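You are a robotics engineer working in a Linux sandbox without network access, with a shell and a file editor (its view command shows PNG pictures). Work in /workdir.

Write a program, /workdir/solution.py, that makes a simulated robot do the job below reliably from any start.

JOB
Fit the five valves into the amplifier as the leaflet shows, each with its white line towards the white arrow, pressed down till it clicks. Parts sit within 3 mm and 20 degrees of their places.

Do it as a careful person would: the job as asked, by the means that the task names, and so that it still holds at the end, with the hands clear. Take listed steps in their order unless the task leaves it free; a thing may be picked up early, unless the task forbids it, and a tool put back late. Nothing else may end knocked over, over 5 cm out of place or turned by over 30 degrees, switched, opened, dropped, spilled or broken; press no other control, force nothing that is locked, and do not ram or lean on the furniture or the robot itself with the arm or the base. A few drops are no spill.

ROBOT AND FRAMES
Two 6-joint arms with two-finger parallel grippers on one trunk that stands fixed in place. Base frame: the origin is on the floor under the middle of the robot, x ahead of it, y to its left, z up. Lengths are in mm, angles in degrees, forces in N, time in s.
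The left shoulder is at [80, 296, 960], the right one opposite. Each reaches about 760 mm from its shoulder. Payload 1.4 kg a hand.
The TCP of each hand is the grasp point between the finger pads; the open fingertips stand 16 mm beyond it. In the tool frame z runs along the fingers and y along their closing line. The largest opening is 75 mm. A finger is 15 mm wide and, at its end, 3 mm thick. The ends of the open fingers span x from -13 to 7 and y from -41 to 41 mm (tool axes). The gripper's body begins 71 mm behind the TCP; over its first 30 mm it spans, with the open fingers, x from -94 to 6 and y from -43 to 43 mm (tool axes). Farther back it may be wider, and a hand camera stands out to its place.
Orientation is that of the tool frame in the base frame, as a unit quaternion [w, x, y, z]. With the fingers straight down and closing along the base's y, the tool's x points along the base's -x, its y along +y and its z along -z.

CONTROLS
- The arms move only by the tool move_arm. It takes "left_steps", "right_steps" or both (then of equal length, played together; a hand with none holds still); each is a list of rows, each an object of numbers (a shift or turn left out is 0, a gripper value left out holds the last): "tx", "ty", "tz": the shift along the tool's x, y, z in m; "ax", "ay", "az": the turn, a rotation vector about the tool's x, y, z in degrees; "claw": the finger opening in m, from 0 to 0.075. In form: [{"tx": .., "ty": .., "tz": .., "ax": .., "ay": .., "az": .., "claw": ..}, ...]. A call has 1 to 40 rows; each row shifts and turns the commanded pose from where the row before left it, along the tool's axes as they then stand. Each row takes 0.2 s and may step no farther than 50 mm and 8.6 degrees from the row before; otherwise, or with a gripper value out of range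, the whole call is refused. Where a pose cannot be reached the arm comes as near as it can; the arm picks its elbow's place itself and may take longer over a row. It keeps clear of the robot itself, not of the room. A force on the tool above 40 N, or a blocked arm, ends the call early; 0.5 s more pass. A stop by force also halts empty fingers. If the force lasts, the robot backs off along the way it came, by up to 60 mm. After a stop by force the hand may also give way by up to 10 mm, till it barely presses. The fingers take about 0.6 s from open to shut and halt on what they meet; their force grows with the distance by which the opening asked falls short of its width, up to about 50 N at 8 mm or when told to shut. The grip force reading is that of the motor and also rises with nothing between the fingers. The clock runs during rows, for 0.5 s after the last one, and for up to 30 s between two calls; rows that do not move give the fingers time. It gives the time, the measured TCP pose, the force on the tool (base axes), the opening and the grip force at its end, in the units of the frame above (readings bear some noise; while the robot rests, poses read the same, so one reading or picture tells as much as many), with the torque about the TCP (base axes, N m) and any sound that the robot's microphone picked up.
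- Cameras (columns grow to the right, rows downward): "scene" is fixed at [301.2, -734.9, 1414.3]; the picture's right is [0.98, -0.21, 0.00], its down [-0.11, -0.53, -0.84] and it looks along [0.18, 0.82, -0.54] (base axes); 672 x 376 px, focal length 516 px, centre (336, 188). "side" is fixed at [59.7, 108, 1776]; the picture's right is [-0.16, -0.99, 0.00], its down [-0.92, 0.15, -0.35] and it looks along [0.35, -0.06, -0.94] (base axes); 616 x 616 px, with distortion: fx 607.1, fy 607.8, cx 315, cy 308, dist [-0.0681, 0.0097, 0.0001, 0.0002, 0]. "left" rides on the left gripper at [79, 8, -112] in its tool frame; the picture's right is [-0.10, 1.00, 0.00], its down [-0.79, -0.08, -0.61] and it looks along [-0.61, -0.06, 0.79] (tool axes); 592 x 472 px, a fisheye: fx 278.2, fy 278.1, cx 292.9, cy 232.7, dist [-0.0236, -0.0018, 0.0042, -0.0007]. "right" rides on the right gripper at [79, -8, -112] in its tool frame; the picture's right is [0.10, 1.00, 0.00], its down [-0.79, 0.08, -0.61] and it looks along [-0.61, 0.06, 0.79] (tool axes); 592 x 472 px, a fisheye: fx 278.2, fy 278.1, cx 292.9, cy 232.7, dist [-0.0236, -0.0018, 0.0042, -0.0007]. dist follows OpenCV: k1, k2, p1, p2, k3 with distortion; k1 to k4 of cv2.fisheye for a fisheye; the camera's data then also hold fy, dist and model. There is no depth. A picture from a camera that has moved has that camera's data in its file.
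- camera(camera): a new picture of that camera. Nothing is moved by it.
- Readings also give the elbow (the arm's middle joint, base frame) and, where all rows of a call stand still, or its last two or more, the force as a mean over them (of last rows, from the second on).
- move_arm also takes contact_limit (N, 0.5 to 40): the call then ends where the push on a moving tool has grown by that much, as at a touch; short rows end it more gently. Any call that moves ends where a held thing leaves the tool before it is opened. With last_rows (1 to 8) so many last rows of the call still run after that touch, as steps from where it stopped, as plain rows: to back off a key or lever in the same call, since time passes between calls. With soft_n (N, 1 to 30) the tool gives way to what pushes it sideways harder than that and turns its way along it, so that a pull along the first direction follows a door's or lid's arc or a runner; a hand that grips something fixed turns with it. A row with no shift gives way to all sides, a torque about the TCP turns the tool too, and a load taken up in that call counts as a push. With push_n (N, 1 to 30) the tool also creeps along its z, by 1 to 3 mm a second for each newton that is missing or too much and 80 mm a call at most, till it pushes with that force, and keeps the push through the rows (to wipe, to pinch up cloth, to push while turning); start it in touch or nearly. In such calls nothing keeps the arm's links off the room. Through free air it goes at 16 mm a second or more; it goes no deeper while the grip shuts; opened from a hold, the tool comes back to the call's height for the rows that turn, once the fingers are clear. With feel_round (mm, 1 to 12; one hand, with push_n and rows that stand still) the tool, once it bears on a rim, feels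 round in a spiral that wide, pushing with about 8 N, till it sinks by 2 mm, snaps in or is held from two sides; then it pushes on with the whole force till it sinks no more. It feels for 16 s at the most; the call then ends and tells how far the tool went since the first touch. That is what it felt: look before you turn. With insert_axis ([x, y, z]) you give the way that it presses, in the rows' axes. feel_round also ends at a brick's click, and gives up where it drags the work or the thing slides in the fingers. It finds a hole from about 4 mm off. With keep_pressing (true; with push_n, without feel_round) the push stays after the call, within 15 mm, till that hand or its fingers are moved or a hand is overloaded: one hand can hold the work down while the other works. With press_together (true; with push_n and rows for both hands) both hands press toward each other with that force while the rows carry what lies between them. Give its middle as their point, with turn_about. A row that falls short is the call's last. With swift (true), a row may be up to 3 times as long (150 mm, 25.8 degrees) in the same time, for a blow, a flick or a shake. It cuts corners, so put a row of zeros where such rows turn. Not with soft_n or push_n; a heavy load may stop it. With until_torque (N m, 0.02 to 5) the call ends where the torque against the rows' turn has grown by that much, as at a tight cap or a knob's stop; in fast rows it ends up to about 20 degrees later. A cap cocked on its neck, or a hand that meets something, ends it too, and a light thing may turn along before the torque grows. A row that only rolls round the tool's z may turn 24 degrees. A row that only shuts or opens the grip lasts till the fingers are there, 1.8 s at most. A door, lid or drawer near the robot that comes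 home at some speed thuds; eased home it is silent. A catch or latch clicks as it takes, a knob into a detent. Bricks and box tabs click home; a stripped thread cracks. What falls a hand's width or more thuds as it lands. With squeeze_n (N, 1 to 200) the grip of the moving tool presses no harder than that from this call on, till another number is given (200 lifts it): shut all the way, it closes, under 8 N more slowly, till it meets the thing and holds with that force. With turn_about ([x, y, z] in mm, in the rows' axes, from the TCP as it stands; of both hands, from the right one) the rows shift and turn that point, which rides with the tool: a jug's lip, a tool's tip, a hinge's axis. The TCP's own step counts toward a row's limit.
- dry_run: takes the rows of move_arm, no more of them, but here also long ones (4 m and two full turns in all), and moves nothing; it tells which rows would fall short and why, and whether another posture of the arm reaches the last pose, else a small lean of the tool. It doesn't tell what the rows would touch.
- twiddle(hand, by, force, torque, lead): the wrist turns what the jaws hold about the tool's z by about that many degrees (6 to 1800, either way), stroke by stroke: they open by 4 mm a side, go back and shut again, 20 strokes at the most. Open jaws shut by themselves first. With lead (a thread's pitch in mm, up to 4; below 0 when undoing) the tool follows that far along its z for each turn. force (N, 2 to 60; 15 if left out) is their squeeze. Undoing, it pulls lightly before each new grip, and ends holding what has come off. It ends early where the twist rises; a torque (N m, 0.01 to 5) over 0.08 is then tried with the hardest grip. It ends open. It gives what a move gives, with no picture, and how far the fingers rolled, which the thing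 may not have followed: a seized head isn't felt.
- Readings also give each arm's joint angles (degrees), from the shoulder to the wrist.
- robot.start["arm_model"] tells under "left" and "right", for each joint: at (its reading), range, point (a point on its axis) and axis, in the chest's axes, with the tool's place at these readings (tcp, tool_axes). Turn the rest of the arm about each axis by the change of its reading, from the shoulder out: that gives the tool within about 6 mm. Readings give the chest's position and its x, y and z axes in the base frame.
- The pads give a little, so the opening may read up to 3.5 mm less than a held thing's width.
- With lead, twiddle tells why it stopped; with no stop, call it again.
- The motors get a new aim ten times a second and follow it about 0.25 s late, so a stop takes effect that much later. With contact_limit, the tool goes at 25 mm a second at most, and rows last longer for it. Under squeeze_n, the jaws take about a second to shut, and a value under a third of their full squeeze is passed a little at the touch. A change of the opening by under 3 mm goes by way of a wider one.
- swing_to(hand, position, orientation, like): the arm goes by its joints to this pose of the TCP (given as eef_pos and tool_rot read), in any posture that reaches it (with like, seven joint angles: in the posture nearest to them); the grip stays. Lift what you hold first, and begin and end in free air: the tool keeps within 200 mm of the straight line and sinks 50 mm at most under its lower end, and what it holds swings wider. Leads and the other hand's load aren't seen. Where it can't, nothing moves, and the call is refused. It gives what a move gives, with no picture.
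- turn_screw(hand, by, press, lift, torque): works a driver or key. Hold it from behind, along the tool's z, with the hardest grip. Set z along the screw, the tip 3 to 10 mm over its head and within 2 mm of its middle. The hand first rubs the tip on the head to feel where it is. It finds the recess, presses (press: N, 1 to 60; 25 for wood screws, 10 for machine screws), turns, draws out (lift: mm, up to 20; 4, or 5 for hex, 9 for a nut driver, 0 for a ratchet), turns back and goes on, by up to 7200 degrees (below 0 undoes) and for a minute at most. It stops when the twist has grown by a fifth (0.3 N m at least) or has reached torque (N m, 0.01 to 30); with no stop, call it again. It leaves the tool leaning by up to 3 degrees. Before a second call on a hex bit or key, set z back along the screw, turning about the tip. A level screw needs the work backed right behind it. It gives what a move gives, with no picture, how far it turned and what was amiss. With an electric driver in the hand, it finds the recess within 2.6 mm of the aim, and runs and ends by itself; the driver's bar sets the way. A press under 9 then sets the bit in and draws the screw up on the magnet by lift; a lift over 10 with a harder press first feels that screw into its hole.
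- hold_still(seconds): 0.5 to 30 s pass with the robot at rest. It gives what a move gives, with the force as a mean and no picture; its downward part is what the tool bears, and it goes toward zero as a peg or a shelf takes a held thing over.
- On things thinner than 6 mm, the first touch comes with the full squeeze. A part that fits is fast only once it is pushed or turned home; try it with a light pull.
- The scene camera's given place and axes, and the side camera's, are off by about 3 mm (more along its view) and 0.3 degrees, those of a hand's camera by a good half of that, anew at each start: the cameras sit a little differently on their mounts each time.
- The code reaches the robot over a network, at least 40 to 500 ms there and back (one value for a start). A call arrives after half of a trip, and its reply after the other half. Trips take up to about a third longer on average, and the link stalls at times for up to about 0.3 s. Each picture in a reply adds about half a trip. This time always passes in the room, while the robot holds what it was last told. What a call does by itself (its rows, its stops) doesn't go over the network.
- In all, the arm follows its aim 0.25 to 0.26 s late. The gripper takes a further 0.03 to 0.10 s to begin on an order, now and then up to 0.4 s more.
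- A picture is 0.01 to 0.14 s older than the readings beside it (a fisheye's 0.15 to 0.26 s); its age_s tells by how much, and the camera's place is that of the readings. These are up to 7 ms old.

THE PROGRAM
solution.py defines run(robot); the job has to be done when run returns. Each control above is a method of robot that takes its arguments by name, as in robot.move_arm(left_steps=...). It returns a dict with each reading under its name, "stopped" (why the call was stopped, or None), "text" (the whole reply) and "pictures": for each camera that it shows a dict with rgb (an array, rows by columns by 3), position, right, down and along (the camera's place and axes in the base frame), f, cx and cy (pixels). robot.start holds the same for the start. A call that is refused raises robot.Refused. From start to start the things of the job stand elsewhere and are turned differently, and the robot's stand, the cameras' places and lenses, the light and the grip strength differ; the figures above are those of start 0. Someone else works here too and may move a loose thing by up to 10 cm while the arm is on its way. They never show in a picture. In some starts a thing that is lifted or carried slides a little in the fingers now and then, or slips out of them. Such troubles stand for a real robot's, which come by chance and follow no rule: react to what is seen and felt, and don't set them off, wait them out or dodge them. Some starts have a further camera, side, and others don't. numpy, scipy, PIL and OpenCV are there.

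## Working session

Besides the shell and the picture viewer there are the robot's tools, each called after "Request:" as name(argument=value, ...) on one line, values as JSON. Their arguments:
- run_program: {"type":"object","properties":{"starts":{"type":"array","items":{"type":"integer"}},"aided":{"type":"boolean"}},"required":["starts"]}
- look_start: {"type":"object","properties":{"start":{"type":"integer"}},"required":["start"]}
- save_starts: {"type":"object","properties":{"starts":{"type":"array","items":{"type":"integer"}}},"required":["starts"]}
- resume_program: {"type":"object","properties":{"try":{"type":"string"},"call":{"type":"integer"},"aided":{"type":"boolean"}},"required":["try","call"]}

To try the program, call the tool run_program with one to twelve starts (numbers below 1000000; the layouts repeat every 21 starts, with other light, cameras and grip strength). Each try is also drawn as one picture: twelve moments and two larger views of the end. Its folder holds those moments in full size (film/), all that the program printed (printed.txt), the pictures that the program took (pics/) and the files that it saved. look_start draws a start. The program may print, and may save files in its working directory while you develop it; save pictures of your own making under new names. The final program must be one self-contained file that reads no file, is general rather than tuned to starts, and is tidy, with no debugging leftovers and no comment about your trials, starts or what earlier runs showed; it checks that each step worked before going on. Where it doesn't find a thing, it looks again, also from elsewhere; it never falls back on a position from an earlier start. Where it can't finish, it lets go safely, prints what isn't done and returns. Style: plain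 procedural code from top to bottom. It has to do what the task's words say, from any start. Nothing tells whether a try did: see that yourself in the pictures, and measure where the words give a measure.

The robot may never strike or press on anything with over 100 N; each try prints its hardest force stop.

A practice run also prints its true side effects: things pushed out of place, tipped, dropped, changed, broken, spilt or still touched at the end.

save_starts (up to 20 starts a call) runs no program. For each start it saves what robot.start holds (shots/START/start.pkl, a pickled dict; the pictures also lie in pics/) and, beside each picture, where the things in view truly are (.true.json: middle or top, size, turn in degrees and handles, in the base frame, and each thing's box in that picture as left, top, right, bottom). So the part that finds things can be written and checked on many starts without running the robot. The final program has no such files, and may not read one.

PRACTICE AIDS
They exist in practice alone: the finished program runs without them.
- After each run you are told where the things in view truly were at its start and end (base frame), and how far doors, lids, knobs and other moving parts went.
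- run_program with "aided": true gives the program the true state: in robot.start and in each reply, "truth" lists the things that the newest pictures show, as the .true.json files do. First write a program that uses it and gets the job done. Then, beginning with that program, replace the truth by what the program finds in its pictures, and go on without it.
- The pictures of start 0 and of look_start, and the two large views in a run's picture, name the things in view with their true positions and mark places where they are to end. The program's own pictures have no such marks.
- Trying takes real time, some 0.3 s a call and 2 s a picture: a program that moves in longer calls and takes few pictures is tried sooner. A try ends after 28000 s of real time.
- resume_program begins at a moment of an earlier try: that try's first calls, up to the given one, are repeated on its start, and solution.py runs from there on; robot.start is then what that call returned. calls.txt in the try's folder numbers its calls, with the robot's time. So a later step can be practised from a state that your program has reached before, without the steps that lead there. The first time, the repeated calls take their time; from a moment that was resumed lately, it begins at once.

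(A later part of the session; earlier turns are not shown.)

```bash
cd /workdir; grep -nE 'advance|->|FAILED|STOP|HEARD|VALVES|fill_socket' runs/020_start115/log.txt | cut -c1-200 | head -70
```

```text
14:  84.8  VALVES [('po', [526.0, 294.0, 802.0], 's'), ('sm', [488.0, 95.0, 807.0], 's'), ('re', [651.0, 198.0, 816.0], 's'), ('po', [417.0, 208.0, 805.0], 's'), ('sm', [492.0, 211.0, 809.0], 's')] {'
15:  84.8  fill_socket 0
16:  84.8   advance ('small', array([487.5,  94.5, 779.3])) 0
22: 123.7    plan -> [3.9, 'right', 'az0/t60', None]
29: 141.1    plan -> [3.9, 'right', 'az-10/t60', None]
42: 168.5     SEE FAILED sm [499.4 100.4 782. ] [-1.8 -0.1] [0.25] True err [ 1.1 -0.5  0.9] tilt 0 z 781 dyaw 3
43: 168.5    pick_up -> False
44: 168.5   advance -> False
53: 217.0   VALVES [('sm', [488.0, 96.0, 808.0], 's'), ('po', [525.0, 296.0, 802.0], 's'), ('re', [651.0, 202.0, 816.0], 's'), ('po', [416.0, 208.0, 807.0], 's'), ('sm', [492.0, 212.0, 810.0], 's')] {
54: 217.0   advance ('small', array([487.2,  95.8, 780.4])) 0
60: 255.1    plan -> [3.9, 'right', 'az0/t60', None]
67: 272.5    plan -> [3.9, 'right', 'az-10/t60', None]
82: 304.8     SEE FAILED sm [504.8 102.6 781.9] [-1.6  0.4] [0.24] True err [6.5 1.9 0.9] tilt 0 z 781 dyaw 3
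83: 304.8    pick_up -> False
84: 304.8   advance -> False
93: 353.9   VALVES [('sm', [491.0, 101.0, 811.0], 's'), ('po', [524.0, 295.0, 803.0], 's'), ('re', [652.0, 202.0, 817.0], 's'), ('po', [416.0, 209.0, 807.0], 's'), ('sm', [492.0, 213.0, 809.0], 's')] 
94: 353.9   advance ('small', array([490.8, 100.8, 783.3])) 0
100: 391.5    plan -> [4.0, 'right', 'az0/t60', None]
107: 408.9    plan -> [4.0, 'right', 'az-10/t60', None]
125: 448.6    pick_up -> False
126: 448.6   advance -> False
135: 496.7   VALVES [('re', [651.0, 201.0, 816.0], 's'), ('sm', [489.0, 101.0, 813.0], 's'), ('po', [525.0, 295.0, 802.0], 's'), ('po', [415.0, 208.0, 807.0], 's'), ('sm', [492.0, 212.0, 809.0], 's')]
136: 496.7   advance ('small', array([491.8, 212.6, 781.2])) 0
144: 534.0    plan -> [11.9, 'left', 'az-30/t40', None]
157: 560.4    plan_carry -> [6, '[-1.  0.  0.]']
165: 591.4   advance ('small', array([489.3,  99. , 779.4])) 0
172: 597.1    plan -> [3.9, 'right', 'az0/t60', None]
179: 614.7    plan -> [3.9, 'right', 'az-10/t60', None]
192: 644.8     SEE FAILED sm [500.4 100.6 781.8] [-2.  -0.3] [0.28] True err [ 1.8 -0.5  0.8] tilt 0 z 781 dyaw 3
193: 644.8    pick_up -> False
194: 644.8   advance -> False
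203: 695.1   VALVES [('sm', [488.0, 97.0, 809.0], 's'), ('po', [524.0, 295.0, 803.0], 's'), ('re', [651.0, 201.0, 816.0], 's'), ('po', [415.0, 208.0, 808.0], 's'), ('sm', [446.0, -60.0, 789.0], 's')] 
204: 695.1   advance ('small', array([487.9,  97. , 781.1])) 0
211: 736.1    plan -> [3.8, 'right', 'az0/t60', None]
218: 753.9    plan -> [3.8, 'right', 'az-10/t60', None]
235: 791.7    plan_carry -> [1, '[-1.   0.2  0. ]']
238: 801.0     LOAD FAILED [-130.4 -163.6  -35.9] ax [ 1.3 -0.1] ln -8 [0.19, 0.24] g [40.6  1.1 22.5] w 18.2 err [18.3  8.7 -1.9] tilt 11 z 783 dyaw -82
243: 833.2   advance ('small', array([453.7, -66.5, 759.3])) 0
247: 838.1     SEE FAILED sm [ 510.1 -229.6  760. ] [0. 0.] [0.05] True err [12.1 -7.3 17. ] tilt 90 z 759 dyaw -81
248: 838.1    inspect -> False
249: 838.1   advance -> False
265: 967.1   VALVES [('po', [531.0, 298.0, 809.0], 's'), ('sm', [446.0, -48.0, 787.0], 's'), ('re', [651.0, 201.0, 816.0], 's'), ('po', [422.0, 215.0, 805.0], 's'), ('sm', [499.0, -227.0, 770.0], 'L')
266: 967.1   advance ('small', array([ 490.2, -253.6,  770.3])) 0
272:1011.3    plan -> [11.8, 'right', 'az69/t26', ['[ 450.3 -226.1  760. ]', np.int64(-80)]]
295:1079.2   advance ('small', array([ 447.5, -199.4,  770.5])) 0
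301:1086.1    plan -> [1.3, 'right', 'az-83/t30', None]
314:1114.6    plan_carry -> [0, '[-0.9  0.4  0. ]']
322:1148.6   advance ('small', array([460.5, -65.8, 764.8])) 0
326:1154.3     SEE FAILED sm [ 510.9 -230.1  760. ] [0. 0.] [0.21] True err [ 5.7 -2.1  0. ] tilt 0 z 760 dyaw 5
327:1154.3    inspect -> False
328:1154.3   advance -> False
344:1282.8   VALVES [('po', [531.0, 298.0, 807.0], 's'), ('sm', [446.0, -49.0, 787.0], 's'), ('re', [652.0, 202.0, 817.0], 's'), ('po', [424.0, 213.0, 804.0], 's'), ('sm', [514.0, -223.0, 785.0], 's')
345:1282.8   advance ('small', array([ 514.2, -222.6,  757.1])) 0
353:1333.6    plan -> [6.8, 'right', 'az90/t55', None]
356:1343.7     SEE FAILED sm [ 503.7 -228.2  751.3] [-1.5 -0.9] [0.25] False err [-2.2 -0.8 -8.7] tilt 0 z 760 dyaw 152
357:1343.7    pick_up -> False
358:1343.7   advance -> False
374:1474.9   VALVES [('po', [530.0, 298.0, 807.0], 's'), ('sm', [446.0, -49.0, 787.0], 's'), ('po', [425.0, 212.0, 804.0], 's'), ('re', [652.0, 201.0, 816.0], 's'), ('sm', [505.0, -231.0, 789.0], 's')
375:1474.9   advance ('small', array([ 504.6, -230.9,  761.3])) 0
383:1525.7    plan -> [4.2, 'right', 'az-60/t60', None]
388:1538.8     SEE FAILED sm [ 508.7 -229.1  762.6] [-0.1 -0.3] [0.24] False err [ 3.5 -0.9  2.6] tilt 0 z 760 dyaw -6
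389:1538.8    pick_up -> False
390:1538.8   advance -> False
406:1665.5   VALVES [('po', [530.0, 299.0, 807.0], 's'), ('re', [652.0, 202.0, 816.0], 's'), ('sm', [450.0, -62.0, 788.0], 's'), ('po', [424.0, 213.0, 804.0], 's'), ('sm', [514.0, -223.0, 785.0], 's')
407:1665.5   advance ('small', array([ 514. , -222.6,  757.3])) 0
415:1716.1    plan -> [6.4, 'right', 'az90/t55', None]
430:1747.7    plan_carry -> [0, '[-1.   0.3  0. ]']
438:1780.7   advance ('small', array([ 510.2, -229.6,  760. ])) 0
446:1792.0    plan -> [3.4, 'right', 'az60/t60', None]
453:1808.5     SEE FAILED sm [ 507.  -230.3  762.3] [ 1.5 -1.1] [0.26] False err [ 0.8 -0.5  2.3] tilt 0 z 760 dyaw -108
```

```bash
cd /workdir; grep -nE 'advance|->|FAILED|STOP|HEARD|VALVES|fill_socket' runs/020_start105/log.txt | grep -v 'True$' | cut -c1-180 | head -110
```

```text
14:  96.8  VALVES [('po', [303.0, 128.0, 805.0], 's'), ('re', [326.0, 39.0, 818.0], 's'), ('sm', [381.0, 139.0, 810.0], 's'), ('po', [578.0, 201.0, 778.0], 'L'), ('sm', [377.0, 250
15:  96.8  fill_socket 0
16:  96.8   advance ('small', array([381.6, 138.7, 782.3])) 0
25: 144.0    plan -> [0.4, 'right', 'az10/t35', None]
32: 163.2    plan -> [1.0, 'right', 'az10/t40', None]
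37: 177.0     SEE FAILED sm [369.2 143.  792.3] [ 0.6 -1.1] [0.24] True err [-20.7   3.5  11.3] tilt 0 z 781 dyaw 3
38: 177.0    pick_up -> False
39: 177.0   advance -> False
48: 231.2   VALVES [('po', [313.0, 135.0, 804.0], 's'), ('re', [325.0, 40.0, 818.0], 's'), ('sm', [383.0, 135.0, 811.0], 's'), ('po', [584.0, 200.0, 778.0], 'L'), ('sm', [379.0, 24
49: 231.2   advance ('small', array([383.6, 135.1, 782.8])) 0
57: 270.5    plan -> [0.9, 'left', 'az30/t40', None]
70: 300.4    plan_carry -> [0, '[-1.  0.  0.]']
161: 468.7     land -> False
162: 468.7    insert -> False
163: 468.7   advance -> False
168: 471.7    plan_carry -> [4, '[-1.   0.1  0. ]']
183: 553.2   VALVES [('po', [311.0, 134.0, 804.0], 's'), ('re', [325.0, 39.0, 818.0], 's'), ('po', [584.0, 198.0, 778.0], 'L'), ('sm', [380.0, 246.0, 810.0], 's'), ('sm', [335.0, -
184: 553.2   advance ('small', array([ 334.9, -135.8,  759.9])) 0
189: 588.4    plan -> [0.9, 'left', 'az0/t45', None]
195: 610.4    plan -> [0.6, 'right', 'az-40/t40', None]
200: 632.4    plan -> [0.3, 'right', 'az-30/t40', None]
213: 660.4    plan_carry -> [0, '[-1. -0. -0.]']
338: 900.3     land -> False
339: 900.3    insert -> False
340: 900.3   advance -> False
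346: 904.9    plan_carry -> [0, '[-1.   0.1  0. ]']
367:1086.7   VALVES [('re', [329.0, 41.0, 818.0], 's'), ('po', [308.0, 132.0, 804.0], 's'), ('sm', [379.0, 251.0, 810.0], 's'), ('po', [579.0, 204.0, 778.0], 'L'), ('sm', [400.0, -
368:1086.7   advance ('small', array([379.4, 250.8, 782.5])) 0
372:1124.5     SEE FAILED re [328.9  41.5 763.7] [-0.2 -0.3] [0.22] False err [-8.4 -0.9  3.7] tilt 0 z 760 dyaw ?
375:1124.5    plan -> [1.1, 'left', 'az-30/t40', None]
388:1152.4    plan_carry -> [0, '[-1.  -0.1  0. ]']
418:1207.0     HEARD snap
429:1218.0  fill_socket 1
430:1218.0   advance ('small', array([ 399.2, -209.4,  760.2])) 1
436:1234.7    plan -> [1.8, 'right', 'az10/t25', None]
449:1265.3    plan_carry -> [0, '[-1.  0.  0.]']
493:1344.7     HEARD snap
502:1355.3  fill_socket 2
503:1355.3   advance ('power', array([303.4, 127.1, 762.1])) 2
510:1379.4    plan -> [0.7, 'right', 'az140/t35', None]
518:1403.0    plan -> [8.2, 'right', 'az80/t40', None]
531:1433.8    plan_carry -> [0, '[-0.4 -0.9  0. ]']
539:1472.7   advance ('power', array([ 402. , -213.5,  760. ])) 2
544:1479.1    plan -> [0.5, 'right', 'az20/t30', None]
557:1506.6    plan_carry -> [0, '[-1.  -0.1  0. ]']
588:1565.0     HEARD snap
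597:1575.6  fill_socket 3
598:1575.6   advance ('power', array([536. , 195. , 778.2])) 3
603:1591.7    plan -> [12.1, 'left', 'az12/t34', ['[ 346.3 -135.5  760. ]', np.int64(-90)]]
606:1601.4     SEE FAILED po [539.2 196.8 778.1] [56.  12.2] [0.07] False err [-85.9 -70.4   1.6] tilt 92 z 752 dyaw 78
607:1601.4    pick_up -> False
608:1601.4   advance -> False
631:1808.4   VALVES [('po', [521.0, -137.0, 856.0], 's'), ('sm', [521.0, -44.0, 841.0], 's'), ('sm', [521.0, -86.0, 841.0], 's'), ('re', [329.0, 40.0, 819.0], 's'), ('po', [660.0, 
632:1808.4   advance ('power', array([620. , 259.5, 774.8])) 3
637:1837.8    plan -> [13.5, 'left', 'az21/t42', ['[ 346.8 -215.2  760. ]', np.int64(-70)]]
648:1864.2     SEE FAILED po [624.  263.7 777.3] [54.6 17.4] [0.33] True err [-2.7  0.6  0.5] tilt 92 z 752 dyaw -93
649:1864.2    pick_up -> False
650:1864.2   advance -> False
673:2072.0   VALVES [('po', [521.0, -137.0, 856.0], 's'), ('sm', [521.0, -44.0, 841.0], 's'), ('sm', [521.0, -86.0, 841.0], 's'), ('re', [330.0, 41.0, 819.0], 's'), ('po', [659.0, 
674:2072.0   advance ('power', array([617.9, 260.1, 778.4])) 3
679:2103.1    plan -> [13.4, 'left', 'az21/t42', ['[ 346.8 -215.3  760. ]', np.int64(-70)]]
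696:2152.1    pick_up -> False
697:2152.1   advance -> False
706:2198.2   VALVES [('po', [521.0, -137.0, 856.0], 's'), ('sm', [521.0, -44.0, 841.0], 's'), ('sm', [521.0, -86.0, 841.0], 's'), ('re', [330.0, 41.0, 818.0], 's'), ('po', [653.0, 
707:2198.2   advance ('power', array([614.1, 240.4, 777.5])) 3
712:2232.1    plan -> [14.3, 'left', 'az26/t42', ['[ 346.9 -215.4  760. ]', np.int64(-70)]]
730:2277.1    pick_up -> False
731:2277.1   advance -> False
741:2329.2   VALVES [('po', [521.0, -137.0, 856.0], 's'), ('sm', [521.0, -44.0, 841.0], 's'), ('sm', [521.0, -86.0, 841.0], 's'), ('re', [330.0, 40.0, 819.0], 's'), ('po', [651.0, 
742:2329.2   advance ('rectifier', array([330.2,  40.9, 764.5])) 4
749:2370.6    plan -> [1.4, 'right', 'az140/t35', None]
756:2399.1    plan -> [4.6, 'right', 'az150/t30', None]
771:2432.6    plan_carry -> [3, '[-1.   0.3  0. ]']
779:2471.6   advance ('rectifier', array([ 346.2, -214.9,  760. ])) 4
784:2478.3    plan -> [0.7, 'right', 'az-50/t30', None]
797:2509.3    plan_carry -> [3, '[-1.   0.3  0. ]']
805:2540.5   advance ('rectifier', array([ 344. , -216.2,  760. ])) 4
810:2546.5    plan -> [0.7, 'right', 'az-50/t30', None]
823:2577.8    plan_carry -> [3, '[-1.   0.3  0. ]']
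831:2610.7   advance ('rectifier', array([ 343.2, -216.4,  760. ])) 4
836:2616.6    plan -> [0.6, 'right', 'az-40/t30', None]
851:2652.1    plan_carry -> [3, '[-1.   0.3  0. ]']
859:2684.8   advance ('rectifier', array([ 340.4, -219. ,  760. ])) 4
864:2690.8    plan -> [0.5, 'right', 'az-40/t30', None]
877:2722.9    plan_carry -> [3, '[-1.   0.3  0. ]']
885:2756.4   advance ('rectifier', array([ 341.9, -217.2,  760. ])) 4
890:2762.1    plan -> [0.5, 'right', 'az-40/t30', None]
911:2809.8    plan_carry -> [3, '[-0.9  0.3  0. ]']
919:2844.3   advance ('rectifier', array([ 341.7, -217. ,  760. ])) 4
924:2850.2    plan -> [0.5, 'right', 'az-50/t30', None]
941:2890.2    plan_carry -> [3, '[-0.9  0.3  0. ]']
949:2923.1   advance ('rectifier', array([ 342.4, -216.9,  760. ])) 4
954:2929.3    plan -> [0.5, 'right', 'az-50/t30', None]
975:2977.7    plan_carry -> [3, '[-0.9  0.3  0. ]']
983:3010.6   advance ('rectifier', array([ 340.1, -219.3,  760. ])) 4
988:3016.8    plan -> [0.5, 'right', 'az-50/t30', None]
1001:3048.5    plan_carry -> [3, '[-0.9  0.3  0. ]']
1009:3081.4   advance ('rectifier', array([ 339.2, -219.3,  760. ])) 4
1014:3087.5    plan -> [0.5, 'right', 'az-50/t30', None]
1035:3140.4    plan_carry -> [3, '[-0.9  0.3  0. ]']
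1043:3174.3   advance ('rectifier', array([ 338.6, -220.3,  760. ])) 4
1048:3180.4    plan -> [0.5, 'right', 'az-50/t30', None]
1069:3229.6    plan_carry -> [3, '[-0.9  0.3  0. ]']
1077:3265.9   advance ('rectifier', array([ 341.2, -218.5,  760. ])) 4
1082:3271.9    plan -> [0.5, 'right', 'az-50/t30', None]
1100:3318.0    pick_up -> False
1101:3318.0   advance -> False
1110:3372.1   VALVES [('po', [521.0, -137.0, 856.0], 's'), ('sm', [521.0, -44.0, 841.0], 's'), ('sm', [521.0, -86.0, 841.0], 's'), ('re', [337.0, -216.0, 816.0], 's'), ('po', [647.
1111:3372.1   advance ('rectifier', array([ 336.1, -216.5,  761.9])) 4
1116:3397.3    plan -> [0.5, 'right', 'az-50/t30', None]
```

```bash
cd /workdir; sed -n '16,39p;57,110p' runs/020_start105/log.txt | cut -c1-210
```

```text
  96.8   advance ('small', array([381.6, 138.7, 782.3])) 0
  96.8    inspect left ('small', array([381.6, 138.7, 782.3])) -26.7
 136.3     pic 11 l [344.5 156.9 898.7] 
 136.3     see sm [388.  139.1 780.7] [-0.3 -0.3] [0.59] False err [-2.3 -0.  -0.3] tilt 0 z 781 dyaw ?
 136.3     see po [301.6 124.5 759.9] [ 0.9 -0. ] [0.59] False err [-1.9 -0.8  0.4] tilt 0 z 760 dyaw ?
 136.3     see sm [379.8 248.6 780.6] [ 0.4 -0.5] [0.52] True err [-2.3 -0.6 -0.4] tilt 0 z 781 dyaw 0
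 144.0     pic 12 l [409.7 127.  901.7] reg35 q0.18 s0.21 [-2.1 71.7  1. ] [-8.   7.8  6.8]
 144.0     see sm [385.5 138.7 784.4] [ 0.3 -0.7] [0.43] False err [-4.5 -0.6  3.4] tilt 0 z 781 dyaw ?
 144.0    plan ('small', array([385.5, 138.7, 784.4])) ..
 144.0    plan -> [0.4, 'right', 'az10/t35', None]
 144.0    inspect right ('small', array([385.5, 138.7, 784.4])) 10.0
 163.2     pic 13 r [323.4 134.1 905.1] reg35 q0.53 s0.90 [-19.9   1.4   6.4] [1.  0.4 2.2]
 163.2     see sm [375.2 141.7 789.4] [ 0.5 -0.9] [0.38] True err [-14.7   2.2   8.4] tilt 0 z 781 dyaw 3
 163.2     see re [318.1  39.  770.4] [0.3 0.1] [0.61] False err [-15.6   0.6  10.4] tilt 0 z 760 dyaw ?
 163.2     see sm [367.3 256.7 786.9] [ 0.4 -0.2] [0.5] True err [-14.8   7.7   5.9] tilt 0 z 781 dyaw 0
 163.2    plan ('small', array([375.2, 141.7, 789.4])) ..
 163.2    plan -> [1.0, 'right', 'az10/t40', None]
 163.2    pick_up right ('small', array([375.2, 141.7, 789.4])) az10/t40
 172.5     pic 14 r [369.1 146.4 874.3] reg15 q0.51 s0.71 [-3.2  3.1  0.5] [0.  0.4 0.3]
 172.5     see sm [369.2 143.  792.3] [ 0.6 -1.1] [0.44] True err [-20.7   3.5  11.3] tilt 0 z 781 dyaw 3
 177.0     pic 15 r [369.8 143.9 854.3] reg15 q0.29 s0.70 [-33.5  -2.6   7.7] [ 1.5 -0.3  4.3]
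 177.0     SEE FAILED sm [369.2 143.  792.3] [ 0.6 -1.1] [0.24] True err [-20.7   3.5  11.3] tilt 0 z 781 dyaw 3
 177.0    pick_up -> False
 177.0   advance -> False
 270.5    plan -> [0.9, 'left', 'az30/t40', None]
 270.5    pick_up left ('small', array([390.6, 138.2, 781.8])) az30/t40
 281.2     pic 22 l [386.6 138.3 869. ] reg35 q0.53 s0.39 [-2.   2.1  6.2] [ 0.4 -1.1  1.1]
 281.2     see sm [389.1 143.7 785.1] [ 0.9 -1. ] [0.47] True err [-9.9  0.6  4.1] tilt 0 z 781 dyaw 2
 286.0     pic 23 l [389.6 143.2 843.4] reg15 q0.32 s0.32 [ -3.  -22.5  11.5] [ 5.6 -0.2  5.6]
 286.0     see sm [389.7 144.8 786. ] [ 1.4 -1.2] [0.48] True err [-9.2  1.5  5. ] tilt 0 z 781 dyaw 2
 288.3     pic 24 l [391.  143.6 836.1] reg15 q0.37 s0.31 [-3.8  1.9 -0.7] [-0.1 -0.  -0.3]
 288.3     see sm [389.8 143.9 786.1] [ 1.  -1.2] [0.48] True err [-9.2  0.6  5.1] tilt 0 z 781 dyaw 2
 292.3     pic 25 l [390.8 142.7 832.2] reg15 q0.20 s0.30 [-15.7   6.1  -0.3] [ 0.1 -5.9  4.3]
 292.3     see sm [388.4 142.6 786.4] [ 0.7 -1. ] [0.44] True err [-10.8  -0.6   5.4] tilt 0 z 781 dyaw 2
 300.4     pic 26 l [389.4 144.8 861.7] reg15 q0.43 s0.32 [-11.   -0.6   3.1] [0.3 0.9 1.3]
 300.4     load [-134.7  193.3   -4.2] ax [ 1.6 -1.9] ln 32 [0.53, 0.53] g [30.5  0.9 34.4] w 19.9 err [-10.2  -0.7   6.7] tilt 1 z 809 dyaw 3
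 300.4    plan_carry left ..
 300.4    plan_carry -> [0, '[-1.  0.  0.]']
 300.4    insert left 0
 307.7     land left [521.4 -47.3 820. ] [-1.  0.  0.]
 307.7      pic 27 l [525.  -46.  896.7] reg35 q0.69 s1.00 [ 2.7 -1.6 -1.9] [-0.3 -0.3 -0.4]
 307.7      load [ 1.6  2.  31.3] ax [-1.4  0.5] ln 0 [0.43, 0.43] g [31.   1.4 33.2] w 19.9 err [ 1.2  0.2 -0.7] tilt 2 z 851 dyaw 1
 312.6      pic 28 l [524.4 -47.5 883.4] reg15 q0.70 s1.00 [-0.6  0.1  0.4] [ 0.1 -0.1 -0. ]
 312.6      load [ 1.3  0.4 17. ] ax [-0.4 -0.9] ln -4 [0.43, 0.44] g [30.8  0.6 34.7] w 19.9 err [ 1.4 -0.1 -1. ] tilt 0 z 838 dyaw -2
 317.1      pic 29 l [523.5 -46.3 875.7] reg15 q0.69 s0.99 [ 0.7  0.4 -0.2] [-0.  -0.1 -0.1]
 317.1      load [-1.2  1.2 10.4] ax [-0.9  0.6] ln 2 [0.46, 0.47] g [31.2  1.1 33.1] w 19.9 err [-0.3  0.4  0.4] tilt 1 z 830 dyaw 0
 321.5      pic 30 l [524.5 -50.4 872.3] reg15 q0.70 s0.99 [-0.8 -0.6 -0. ] [ 0.  -0.   0.1]
 321.5      load [-0.7 -2.8  7.4] ax [-0.4  0.6] ln 0 [0.43, 0.43] g [31.   0.8 32.7] w 19.9 err [0.4 0.5 0.4] tilt 1 z 827 dyaw 0
 325.6      pic 31 l [523.2 -49.3 871. ] reg15 q0.66 s1.00 [-1.  -1.4  0.1] [-0.  -0.1 -0.2]
 325.6      load [-3.  -0.9  6. ] ax [ 0.4 -0.3] ln 0 [0.41, 0.41] g [31.6  0.9 32.5] w 19.9 err [-0.5 -0.1  0. ] tilt 1 z 825 dyaw 0
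 329.8      pic 32 l [524.1 -49.2 869.5] reg15 q0.66 s1.00 [-1.  -0.7 -1.4] [ 0.1  0.2 -0.1]
 329.8      load [-5.1 -0.4  4.2] ax [ 3.9 -0.5] ln 1 [0.41, 0.42] g [34.2  1.5 30.8] w 19.9 err [-1.9  0.4  0.2] tilt 1 z 824 dyaw 1
 334.5      pic 33 l [528.6 -50.4 872.1] reg15 q0.68 s0.99 [-0.3 -0.3 -0.9] [-0.2  0.3 -0.1]
 334.5      load [ 7.2 -3.1  7.6] ax [-5.3  0.6] ln -3 [0.47, 0.47] g [29.8  0.7 33. ] w 19.9 err [ 0.   0.3 -0.5] tilt 4 z 827 dyaw -2
 339.4      pic 34 l [526.6 -46.  874.2] reg15 q0.68 s0.99 [2.  1.7 2.2] [ 0.2 -0.4  0.1]
 339.4      load [1.6 1.5 9.1] ax [-0.5 -0.1] ln 1 [0.45, 0.45] g [30.2  0.5 33.7] w 19.9 err [-0.4 -0.5  0.1] tilt 1 z 829 dyaw -1
 343.5      pic 35 l [525.8 -47.7 871.6] reg15 q0.67 s0.99 [-0.   0.1 -0.8] [-0.   0.1  0. ]
 343.5      load [-1.9  0.3  6.3] ax [1.8 0.4] ln 2 [0.46, 0.46] g [32.2  1.1 32.4] w 19.9 err [-0.7  0.5 -0.7] tilt 1 z 826 dyaw 1
 348.0      pic 36 l [524.6 -48.3 863.6] reg15 q0.64 s1.00 [-1.2 -0.8 -1.3] [-0.1  0.1 -0.1]
 348.0      load [-0.1  0.3 -0.9] ax [-2.3 -0.2] ln 0 [0.44, 0.44] g [30.   1.2 33. ] w 19.9 err [-0.9  0.2  0.1] tilt 0 z 819 dyaw 1
 351.0     press 2 bend 2 [-1.8  0.9 -1.1] [ 0.2 -0.4  0.2] [-9.0, 7.8, -2.0]
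 352.8     press 4 bend 5 [-2.1  0.8 -2.5] [ 0.  -0.   0.1] [-3.4, 4.0, 2.0]
 354.6     press 6 bend 7 [-2.2  0.3 -4.3] [0.  0.1 0. ] [-5.0, 4.1, 3.6]
 356.4     press 8 bend 9 [-2.6  0.1 -5.5] [0.  0.3 0. ] [-1.3, -0.4, 7.0]
 356.4     pic 37 l [525.7 -47.9 863. ] reg15 q0.64 s1.00 [1.8 0.5 4.2] [ 0.1 -0.5  0.1]
 356.4     load [-0.6  0.2 -1.8] ax [0.1 0.3] ln 0 [0.44, 0.44] g [30.2  0.7 33.5] w 19.9 err [-0.3  0.3  0.2] tilt 1 z 818 dyaw 1
 361.1     land left [523.1 -47.3 818.7] [-1.  0.  0.]
 361.1      pic 38 l [525.1 -48.  864.5] reg15 q0.67 s1.00 [-1.5 -0.4 -4. ] [ 0.   0.4 -0.2]
 361.1      load [0.  0.4 0.4] ax [-2.1  0.2] ln 1 [0.43, 0.44] g [28.8  1.  33.6] w 19.9 err [-0.7  0.5  0.4] tilt 1 z 820 dyaw 2
 364.3      pic 39 l [528.3 -48.4 868.1] reg15 q0.66 s1.00 [-0.2 -0.7  1.9] [ 0.1 -0.1  0.1]
 364.3      load [ 2.8 -0.3  4.2] ax [-1.6  0.5] ln 0 [0.45, 0.45] g [28.2  0.6 34. ] w 19.9 err [-0.7  0.   1.2] tilt 2 z 823 dyaw 2
 367.5      pic 40 l [529.2 -49.7 864.1] reg15 q0.65 s1.00 [ 0.2 -0.1 -0.5] [-0.  -0.  -0.1]
 367.5      load [ 2.1 -1.   0.3] ax [-1.5  0.5] ln -0 [0.44, 0.44] g [29.   0.8 33.4] w 19.9 err [-1.3  0.3  0.3] tilt 3 z 819 dyaw 2
 370.2     press 2 bend 3 [-0.8 -0.4  1.1] [ 0.1 -0.5 -0.1] [-8.5, 7.7, -0.7]
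 372.0     press 4 bend 5 [-0.5 -1.1  0.3] [ 0.1 -0.2 -0.2] [1.2, -0.9, 3.4]
 373.8     press 6 bend 7 [-1.5 -1.  -2.7] [ 0.1  0.  -0.2] [-5.2, 3.7, 3.6]
 375.6     press 8 bend 10 [-1.9 -1.2 -4.4] [ 0.1  0.  -0.3] [-2.5, 2.6, 8.2]
 375.6     pic 41 l [529.1 -49.  860.2] reg15 q0.66 s1.00 [0.9 1.4 2.2] [ 0.1 -0.5  0.2]
```

```bash
cd /workdir; sed -n '110,163p' runs/020_start105/log.txt | grep -v ' pic ' | cut -c1-170; echo; sed -n '214,340p' runs/020_start105/log.txt | grep -v ' pic ' | cut -c1-170
```

```text
 375.6     load [-0.6  0.5 -3.1] ax [ 2.3 -1.1] ln -0 [0.46, 0.46] g [30.2  1.  32.2] w 19.9 err [-2.1  1.   0.9] tilt 6 z 815 dyaw 2
 380.5     land left [525.2 -47.4 818.1] [-1.  0.  0.]
 380.5      load [-0.5  0.3 -3.4] ax [ 2.8 -1. ] ln -1 [0.46, 0.46] g [30.3  0.8 32.4] w 19.9 err [-1.8  0.9  0.6] tilt 6 z 815 dyaw 1
 383.7      load [-0.6  0.4 -3.5] ax [ 3.2 -1.2] ln -0 [0.47, 0.47] g [30.6  1.3 32.8] w 19.9 err [-1.7  0.9  0.5] tilt 6 z 815 dyaw 2
 386.8      load [-0.6  0.4 -3.2] ax [ 3.6 -1.2] ln -0 [0.47, 0.47] g [30.5  1.1 32.9] w 19.9 err [-1.6  0.9  0.8] tilt 6 z 815 dyaw 2
 390.0      load [-3.   3.3  0.6] ax [ 3.5 -1.5] ln -0 [0.43, 0.43] g [29.8  1.3 34. ] w 19.9 err [-0.1  0.5  0.5] tilt 5 z 819 dyaw 2
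 392.7      load [-6.1  6.6  1. ] ax [ 4.  -2.1] ln 0 [0.45, 0.45] g [29.   0.9 34.5] w 19.9 err [ 0.1  0.4 -0.1] tilt 6 z 820 dyaw 2
 395.5      load [-10.2  10.    1.7] ax [ 5.6 -2.6] ln 0 [0.43, 0.43] g [29.   0.5 35.2] w 19.9 err [ 0.7  0.6 -0.4] tilt 7 z 820 dyaw 2
 400.2      load [1.6 2.5 2.8] ax [ 2.4 -0.4] ln -1 [0.46, 0.46] g [31.   0.7 33.6] w 19.9 err [ 0.   0.3 -0.3] tilt 1 z 823 dyaw 1
 404.6      load [ 4.9 -0.2  2. ] ax [-0.3 -0.1] ln -0 [0.46, 0.46] g [29.9  0.7 34.7] w 19.9 err [ 1.  -0.2 -1. ] tilt 1 z 823 dyaw 1
 407.6      load [ 2.8 -0.2 -0.6] ax [ 1.4 -0. ] ln 0 [0.45, 0.44] g [31.5  0.8 33.7] w 19.9 err [-0.2 -0.2 -0.6] tilt 1 z 820 dyaw 1
 410.6      load [ 8.6 -1.4 -0.7] ax [-3.   0.8] ln 1 [0.42, 0.43] g [29.4  0.7 35. ] w 19.9 err [ 0.4  0.2 -0.7] tilt 3 z 819 dyaw 2
 413.5      load [ 7.7 -0.3  2.6] ax [-3.2  0.4] ln 0 [0.44, 0.45] g [29.3  0.8 34.9] w 19.9 err [ 1.4  0.  -0.4] tilt 3 z 823 dyaw 1
 418.0      load [ 4.1 -3.6 13.2] ax [-0.4 -0.1] ln -2 [0.45, 0.45] g [29.4  0.8 34.3] w 19.9 err [ 1.2 -0.6 -0.8] tilt 1 z 834 dyaw -1
 422.4      load [ 4.4 -0.6  9.7] ax [-0.9  0.8] ln 1 [0.44, 0.44] g [29.2  0.7 34.2] w 19.9 err [ 0.3 -0.1 -0.3] tilt 1 z 830 dyaw 0
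 426.6      load [ 6.2 -3.5  7.6] ax [-1. -0.] ln -2 [0.45, 0.45] g [29.   0.6 33.7] w 19.9 err [ 0.1 -0.4  0.6] tilt 1 z 827 dyaw -1
 430.8      load [-0.2  0.9  1.7] ax [3.4 0.6] ln 2 [0.43, 0.44] g [32.3  0.8 31.8] w 19.9 err [-2.3  0.2 -0.3] tilt 2 z 821 dyaw 1
 435.2      load [8.6 2.8 0.2] ax [-2.8  0.1] ln 1 [0.44, 0.44] g [29.4  0.5 33.8] w 19.9 err [-0.5  0.   0.1] tilt 2 z 820 dyaw 2
 438.1      load [3.7 5.  1.5] ax [-0.3 -0.7] ln 0 [0.45, 0.45] g [31.3  0.8 32.2] w 19.9 err [-2.2 -0.1  0.5] tilt 1 z 821 dyaw 1
 442.3      load [ 7.1 -0.1  9.3] ax [-1.9 -0.1] ln -1 [0.44, 0.44] g [29.8  0.7 33.1] w 19.9 err [-0.5  0.1  0.3] tilt 1 z 829 dyaw 0
 446.7      load [ 0.9 -0.7  5.2] ax [1.3 0.4] ln 2 [0.46, 0.46] g [31.3  0.8 32.3] w 19.9 err [-2.2  0.6  0.2] tilt 1 z 825 dyaw 1
 451.1      load [ 6.8 -1.   0.3] ax [-2.4  0.5] ln 0 [0.47, 0.47] g [29.4  0.9 33.5] w 19.9 err [-1.   0.4  0.3] tilt 1 z 820 dyaw 1
 454.0      load [ 6.3 -0.7  5.5] ax [-2.4  0.3] ln 0 [0.47, 0.47] g [29.5  0.8 33.4] w 19.9 err [-0.6  0.6  0.4] tilt 0 z 825 dyaw 1
 458.3      load [ 3.7 -1.8  6.9] ax [-0.7  0.2] ln 0 [0.47, 0.47] g [29.1  0.6 33.7] w 19.9 err [-1.3  0.4  0.9] tilt 2 z 826 dyaw 1
 462.6      load [ 4.3 -0.5  5.2] ax [-0.8 -0. ] ln 0 [0.47, 0.47] g [28.7  0.7 33.4] w 19.9 err [-0.8  0.6  0.2] tilt 3 z 824 dyaw 1
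 465.9      load [ 8.9 -4.3  0.5] ax [-1.1  0.5] ln -0 [0.48, 0.47] g [28.9  0.7 33. ] w 19.9 err [-1.2  0.2  0.5] tilt 2 z 820 dyaw 2
 468.7     land -> False
 468.7    insert -> False
 468.7   advance -> False

 660.4    insert right 0
 668.3     land right [520.4 -46.4 820. ] [-1.  0.  0.]
 668.3      load [ 6.1 -6.  25.9] ax [ 0.6 -0.4] ln -1 [0.45, 0.46] g [27.6 -0.  36.8] w 19.6 err [ 3.7 -0.1 -1.1] tilt 2 z 847 dyaw 7
 673.2      load [ 1.4 -3.9  5.4] ax [ 0.7 -0.6] ln -1 [0.45, 0.46] g [27.6  0.4 37.9] w 19.6 err [ 4.1 -0.2 -1.6] tilt 2 z 827 dyaw 7
 677.5      load [ 0.3 -1.9  4.1] ax [0.4 0.3] ln 1 [0.43, 0.43] g [26.9  0.2 38.6] w 19.6 err [ 4.8 -0.8 -1.9] tilt 2 z 826 dyaw 8
 681.8      load [-1.  -1.   6.9] ax [ 0.5 -0.1] ln -0 [0.47, 0.47] g [27.2  0.  38.9] w 19.6 err [ 4.6 -1.2 -2.1] tilt 3 z 829 dyaw 8
 686.2      load [-0.9 -0.7  4.9] ax [0.2 0.2] ln -1 [0.44, 0.44] g [27.   0.2 39.4] w 19.6 err [ 5.5 -1.7 -2.1] tilt 3 z 827 dyaw 7
 689.3      load [ 0.3  0.2 -1.3] ax [-0.4 -0.1] ln 0 [0.42, 0.41] g [26.5  0.1 39.7] w 19.6 err [ 5.4 -0.9 -2.3] tilt 3 z 820 dyaw 8
 692.2     press 2 bend 1 [-1.8 -1.2 -2.4] [-0.3  0.2  0.4] [-6.0, -5.1, -1.4]
 694.0     press 4 bend 3 [-2.2 -0.6 -2.8] [-0.2  0.2  0.4] [-3.7, -3.4, 1.4]
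 695.8     press 6 bend 5 [-2.2 -1.  -3.4] [-0.2  0.4  0.4] [-3.2, -4.5, 3.8]
 697.6     press 8 bend 6 [-2.7 -0.2 -4.3] [-0.2  0.5  0.4] [-5.0, -5.8, 5.7]
 697.6     load [-1.6 -1.6 -2.1] ax [-0.2  0.9] ln 1 [0.41, 0.41] g [26.3  0.1 39.4] w 19.6 err [ 5.6 -1.2 -2.1] tilt 3 z 819 dyaw 9
 700.6     press 10 bend 8 [-1.9 -1.1 -3. ] [-0.3  0.3  0.3] [-4.0, -3.9, 7.7]
 702.4     press 12 bend 10 [-2.  -1.4 -3.3] [-0.3  0.3  0.3] [-1.6, -2.9, 9.3]
 704.1     press 14 bend 12 [-2.5 -0.8 -3.7] [-0.3  0.5  0.4] [-0.4, -1.8, 11.5]
 705.9     press 16 bend 14 [-3.  -1.  -4.3] [-0.4  0.6  0.4] [-4.3, -3.5, 15.5]
 707.7     press 18 bend 15 [-3.  -1.3 -4.7] [-0.4  0.8  0.3] [-1.1, -0.8, 17.2]
 709.5     press 20 bend 17 [-3.  -1.5 -5.4] [-0.4  0.8  0.3] [1.1, 0.2, 19.9]
 713.5     land right [520.4 -46.4 820. ] [-1.  0.  0.]
 713.5      load [-1.3 -0.2  3.6] ax [0.7 0.4] ln 1 [0.44, 0.44] g [26.9  0.3 39.5] w 19.6 err [ 5.3 -1.1 -2.4] tilt 3 z 825 dyaw 9
 718.0      load [-0.8  0.6  3.6] ax [ 1.5 -0.5] ln 1 [0.44, 0.43] g [27.4  0.2 39.4] w 19.6 err [ 5.2 -1.7 -2.4] tilt 3 z 826 dyaw 9
 721.5      load [ 1.9 -2.1  0.9] ax [-0.  -0.1] ln -0 [0.44, 0.44] g [27.   0.4 39.5] w 19.6 err [ 6.2 -2.2 -3.1] tilt 5 z 823 dyaw 9
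 724.6      load [ 1.8 -2.   5.3] ax [-0.1  0.2] ln -1 [0.47, 0.47] g [26.8  0.3 39.8] w 19.6 err [ 6.  -2.  -2.7] tilt 5 z 827 dyaw 8
 728.9      load [ 1.1 -1.9  5.4] ax [-0.1  0.5] ln -0 [0.44, 0.44] g [26.9  0.4 39.9] w 19.6 err [ 6.4 -1.7 -2.6] tilt 5 z 827 dyaw 9
 733.3      load [ 0.8 -1.6  5.6] ax [-0.2  0.8] ln -0 [0.45, 0.45] g [26.7  0.1 39.9] w 19.6 err [ 6.  -1.2 -2.4] tilt 5 z 827 dyaw 9
 737.7      load [-1.9  1.2  3.4] ax [ 1.  -0.5] ln 0 [0.42, 0.42] g [27.2  0.2 39.2] w 19.6 err [ 5.9 -1.1 -2.6] tilt 4 z 825 dyaw 9
 742.0      load [-0.1  0.6  4. ] ax [-0.5  0.1] ln 0 [0.42, 0.42] g [26.7 -0.  40.4] w 19.6 err [ 6.9 -1.4 -3. ] tilt 5 z 826 dyaw 9
 745.1      load [0.4 1.5 4.9] ax [-0.7 -0. ] ln -0 [0.43, 0.43] g [26.7 -0.2 40.2] w 19.6 err [ 6.4 -1.6 -2.1] tilt 5 z 827 dyaw 9
 749.4      load [-0.8  2.3  7.2] ax [-0.3 -0.3] ln -0 [0.42, 0.42] g [26.8  0.1 39.6] w 19.6 err [ 6.3 -1.9 -2.8] tilt 4 z 829 dyaw 9
 753.6      load [0.1 1.2 8.4] ax [-0.5  0.1] ln 0 [0.44, 0.45] g [26.8 -0.1 40. ] w 19.6 err [ 6.1 -1.8 -2.6] tilt 4 z 830 dyaw 9
 758.1      load [0.8 0.7 9.1] ax [-0.3  0.5] ln 0 [0.44, 0.44] g [27.1 -0.3 39.7] w 19.6 err [ 5.9 -1.1 -2.9] tilt 4 z 831 dyaw 9
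 762.2      load [-0.7 -0.4  3.2] ax [ 0.5 -0.9] ln -0 [0.44, 0.44] g [26.7  0.5 39.7] w 19.6 err [ 5.8 -1.9 -2.8] tilt 3 z 825 dyaw 9
 765.1      load [ 2.  -1.   1.6] ax [ 0.3 -0.7] ln 1 [0.41, 0.41] g [26.9 -0.  40.3] w 19.6 err [ 6.4 -2.4 -3.4] tilt 4 z 824 dyaw 10
 768.1      load [ 2.6 -0.6  6.2] ax [-0.1 -0.1] ln 0 [0.44, 0.44] g [26.5 -0.  40.1] w 19.6 err [ 6.9 -1.7 -2.8] tilt 4 z 828 dyaw 9
 772.4      load [-1.2 -2.3  3. ] ax [ 1.2 -0. ] ln -0 [0.45, 0.45] g [27.1 -0.2 39.8] w 19.6 err [ 5.7 -1.4 -3. ] tilt 4 z 825 dyaw 9
 776.7      load [ 0.7 -0.7  2.6] ax [-0.1 -0.2] ln -0 [0.43, 0.43] g [26.9  0.1 39.7] w 19.6 err [ 5.9 -1.8 -2.4] tilt 5 z 824 dyaw 9
 779.5      load [ 0.7 -0.4  0.1] ax [-0.8  0.2] ln -0 [0.38, 0.38] g [26.7 -0.1 40. ] w 19.6 err [ 5.6 -1.3 -1.9] tilt 5 z 822 dyaw 9
 782.4     press 2 bend 1 [-2.3 -1.7 -1.6] [-0.4  0.2 -0.1] [-6.3, -4.9, -0.6]
 784.2     press 4 bend 3 [-3.  -0.8 -2.6] [-0.1  0.5  0.1] [-0.8, -2.2, 1.8]
 786.0     press 6 bend 5 [-3.3 -0.  -3.3] [-0.   0.5  0.3] [-3.8, -3.7, 4.4]
 787.8     press 8 bend 6 [-3.8 -0.4 -3.7] [0.1 0.7 0.1] [-2.7, -1.6, 7.0]
 787.8     load [-3.7  0.4 -2.3] ax [ 0.1 -0.1] ln -0 [0.39, 0.39] g [26.6  0.1 39.9] w 19.6 err [ 5.6 -1.7 -2.3] tilt 4 z 819 dyaw 9
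 790.9     press 10 bend 8 [-3.5 -0.1 -3.2] [-0.1  0.4  0.1] [-4.1, -4.2, 8.7]
 792.7     press 12 bend 10 [-3.8 -0.  -3.6] [-0.1  0.5  0.1] [-2.5, -1.4, 10.8]
 794.5     press 14 bend 12 [-3.9 -0.  -4.1] [-0.1  0.5  0.2] [0.2, -0.4, 13.4]
 796.3     press 16 bend 14 [-4.3 -0.  -4.8] [-0.3  0.8  0.2] [-3.8, -3.0, 14.5]
 798.1     press 18 bend 16 [-4.4  0.2 -5.2] [-0.2  0.8  0.4] [0.8, 0.6, 18.3]
 799.9     press 20 bend 18 [-4.5 -0.6 -5.7] [-0.3  1.   0.4] [-2.1, -0.5, 20.3]
 804.0     land right [521.9 -46.5 820. ] [-1.  0.  0.]
 804.0      load [-3.4  0.6  3. ] ax [ 1.1 -0.1] ln 0 [0.42, 0.42] g [26.7 -0.1 40. ] w 19.6 err [ 6.4 -1.6 -2. ] tilt 3 z 825 dyaw 9
 808.4      load [-4.   3.1  9.4] ax [-6.9  3.6] ln -6 [0.45, 0.48] g [27.7 -0.7 33.6] w 19.6 err [-2.1  2.8  1.2] tilt 4 z 827 dyaw 3
 813.6      load [ 1.9  2.2 11. ] ax [-1.4  0.6] ln 1 [0.42, 0.43] g [27.4 -1.1 33.2] w 19.6 err [-2.5  1.6  2. ] tilt 3 z 828 dyaw 4
 818.0      load [1.5 1.2 8.6] ax [ 0.1 -0.5] ln -1 [0.42, 0.43] g [27.5 -0.9 32.8] w 19.6 err [-2.1  2.   1.6] tilt 5 z 826 dyaw 3
 822.5      load [ 1.  -1.2  1.7] ax [1.2 0.5] ln 3 [0.4, 0.41] g [27.3 -0.5 33.9] w 19.6 err [-1.   2.1  0.7] tilt 4 z 820 dyaw 6
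 826.0      load [-1.7  1.1  1. ] ax [ 0.6 -0.9] ln -2 [0.38, 0.38] g [28.5 -1.4 31.3] w 19.6 err [-3.   2.7  3. ] tilt 6 z 817 dyaw 3
 829.2      load [-1.8  1.1  7. ] ax [ 1.9 -1.5] ln -4 [0.43, 0.43] g [28.8 -1.5 31. ] w 19.6 err [-2.5  2.4  2. ] tilt 6 z 823 dyaw 1
 833.9      load [-3.2  1.5  2.2] ax [ 2.9 -0.8] ln 3 [0.39, 0.39] g [29.8 -0.8 29.8] w 19.6 err [-3.5  2.2  2.2] tilt 4 z 819 dyaw 4
 837.2      load [ 5.6 -0.8  8.2] ax [-14.    5.9] ln 2 [0.43, 0.46] g [23.6 -1.2 34.9] w 19.6 err [-4.   2.2  1.1] tilt 4 z 825 dyaw 2
 842.9      load [ 3.6  0.9 10.3] ax [ 3.1 -1.6] ln 1 [0.44, 0.44] g [24.8 -1.2 33.5] w 19.6 err [-3.5  2.2  3.3] tilt 19 z 824 dyaw 4
 847.4      load [ 3.3 -1.4 -0.6] ax [-2.5  0.4] ln -1 [0.41, 0.43] g [24.1 -0.9 34.8] w 19.6 err [-3.5  1.8  2.4] tilt 15 z 814 dyaw 2
 850.6      load [-0.7  1.6 16.9] ax [ 7.4 -4.1] ln -0 [0.39, 0.42] g [28.3 -0.9 30.3] w 19.6 err [-3.7  2.7  4.6] tilt 15 z 830 dyaw 3
 855.8      load [-0.8 -1.8  3.8] ax [1.3 0.6] ln 0 [0.41, 0.41] g [28.2 -0.9 31. ] w 19.6 err [-3.8  2.5  2.8] tilt 7 z 819 dyaw 2
 860.4      load [ 1.5 -2.3  3.3] ax [ 0.4 -0.1] ln -0 [0.41, 0.41] g [28.2 -0.7 31.2] w 19.6 err [-3.9  1.8  2.3] tilt 6 z 819 dyaw 3
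 864.8      load [2.5 0.5 7. ] ax [-0.2 -0.1] ln -0 [0.43, 0.43] g [28.3 -1.1 31.1] w 19.6 err [-3.2  2.5  3. ] tilt 6 z 823 dyaw 2
 868.1      load [ 0.  -0.1  2.5] ax [0.9 0. ] ln 1 [0.41, 0.41] g [28.6 -0.9 30.8] w 19.6 err [-4.2  1.9  2.5] tilt 6 z 818 dyaw 3
 870.9      load [ 0.1 -0.   5.9] ax [0.5 0.2] ln 0 [0.45, 0.45] g [28.1 -1.1 30.9] w 19.6 err [-3.3  2.1  2.9] tilt 6 z 822 dyaw 2
 875.1      load [ 0.6 -0.3  5.3] ax [0.2 0. ] ln -0 [0.43, 0.44] g [28.1 -0.7 31.4] w 19.6 err [-4.   1.8  2.3] tilt 6 z 821 dyaw 3
 878.2      load [-0.1  0.   2.1] ax [0.3 0.1] ln 0 [0.4, 0.41] g [28.2 -0.9 31.1] w 19.6 err [-3.7  2.2  3.1] tilt 6 z 818 dyaw 3
 881.2      load [-1.4  0.7  1.3] ax [ 0.9 -0.8] ln -2 [0.41, 0.41] g [28.8 -0.8 30.2] w 19.6 err [-3.7  2.4  3.2] tilt 8 z 817 dyaw 1
 884.3      load [-1.6  0.9  4.4] ax [ 1.8 -0.6] ln -0 [0.43, 0.42] g [29.  -1.3 30.1] w 19.6 err [-4.4  2.7  2.4] tilt 8 z 820 dyaw 3
 888.6      load [ 2.3 -1.8  4. ] ax [ 0.4 -0.5] ln -2 [0.42, 0.42] g [28.9 -1.2 30.3] w 19.6 err [-3.2  2.1  3. ] tilt 6 z 820 dyaw 1
 893.0      load [ 1.4 -1.9  2.8] ax [ 0.4 -0.1] ln -0 [0.41, 0.41] g [29.2 -1.  30.6] w 19.6 err [-3.1  2.1  2.8] tilt 6 z 819 dyaw 1
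 895.9      load [ 2.  -0.6  8.4] ax [0.7 0.7] ln 1 [0.43, 0.44] g [29.3 -1.1 30. ] w 19.6 err [-3.3  1.7  2.4] tilt 6 z 825 dyaw 2
 900.3     land -> False
 900.3    insert -> False
 900.3   advance -> False
```

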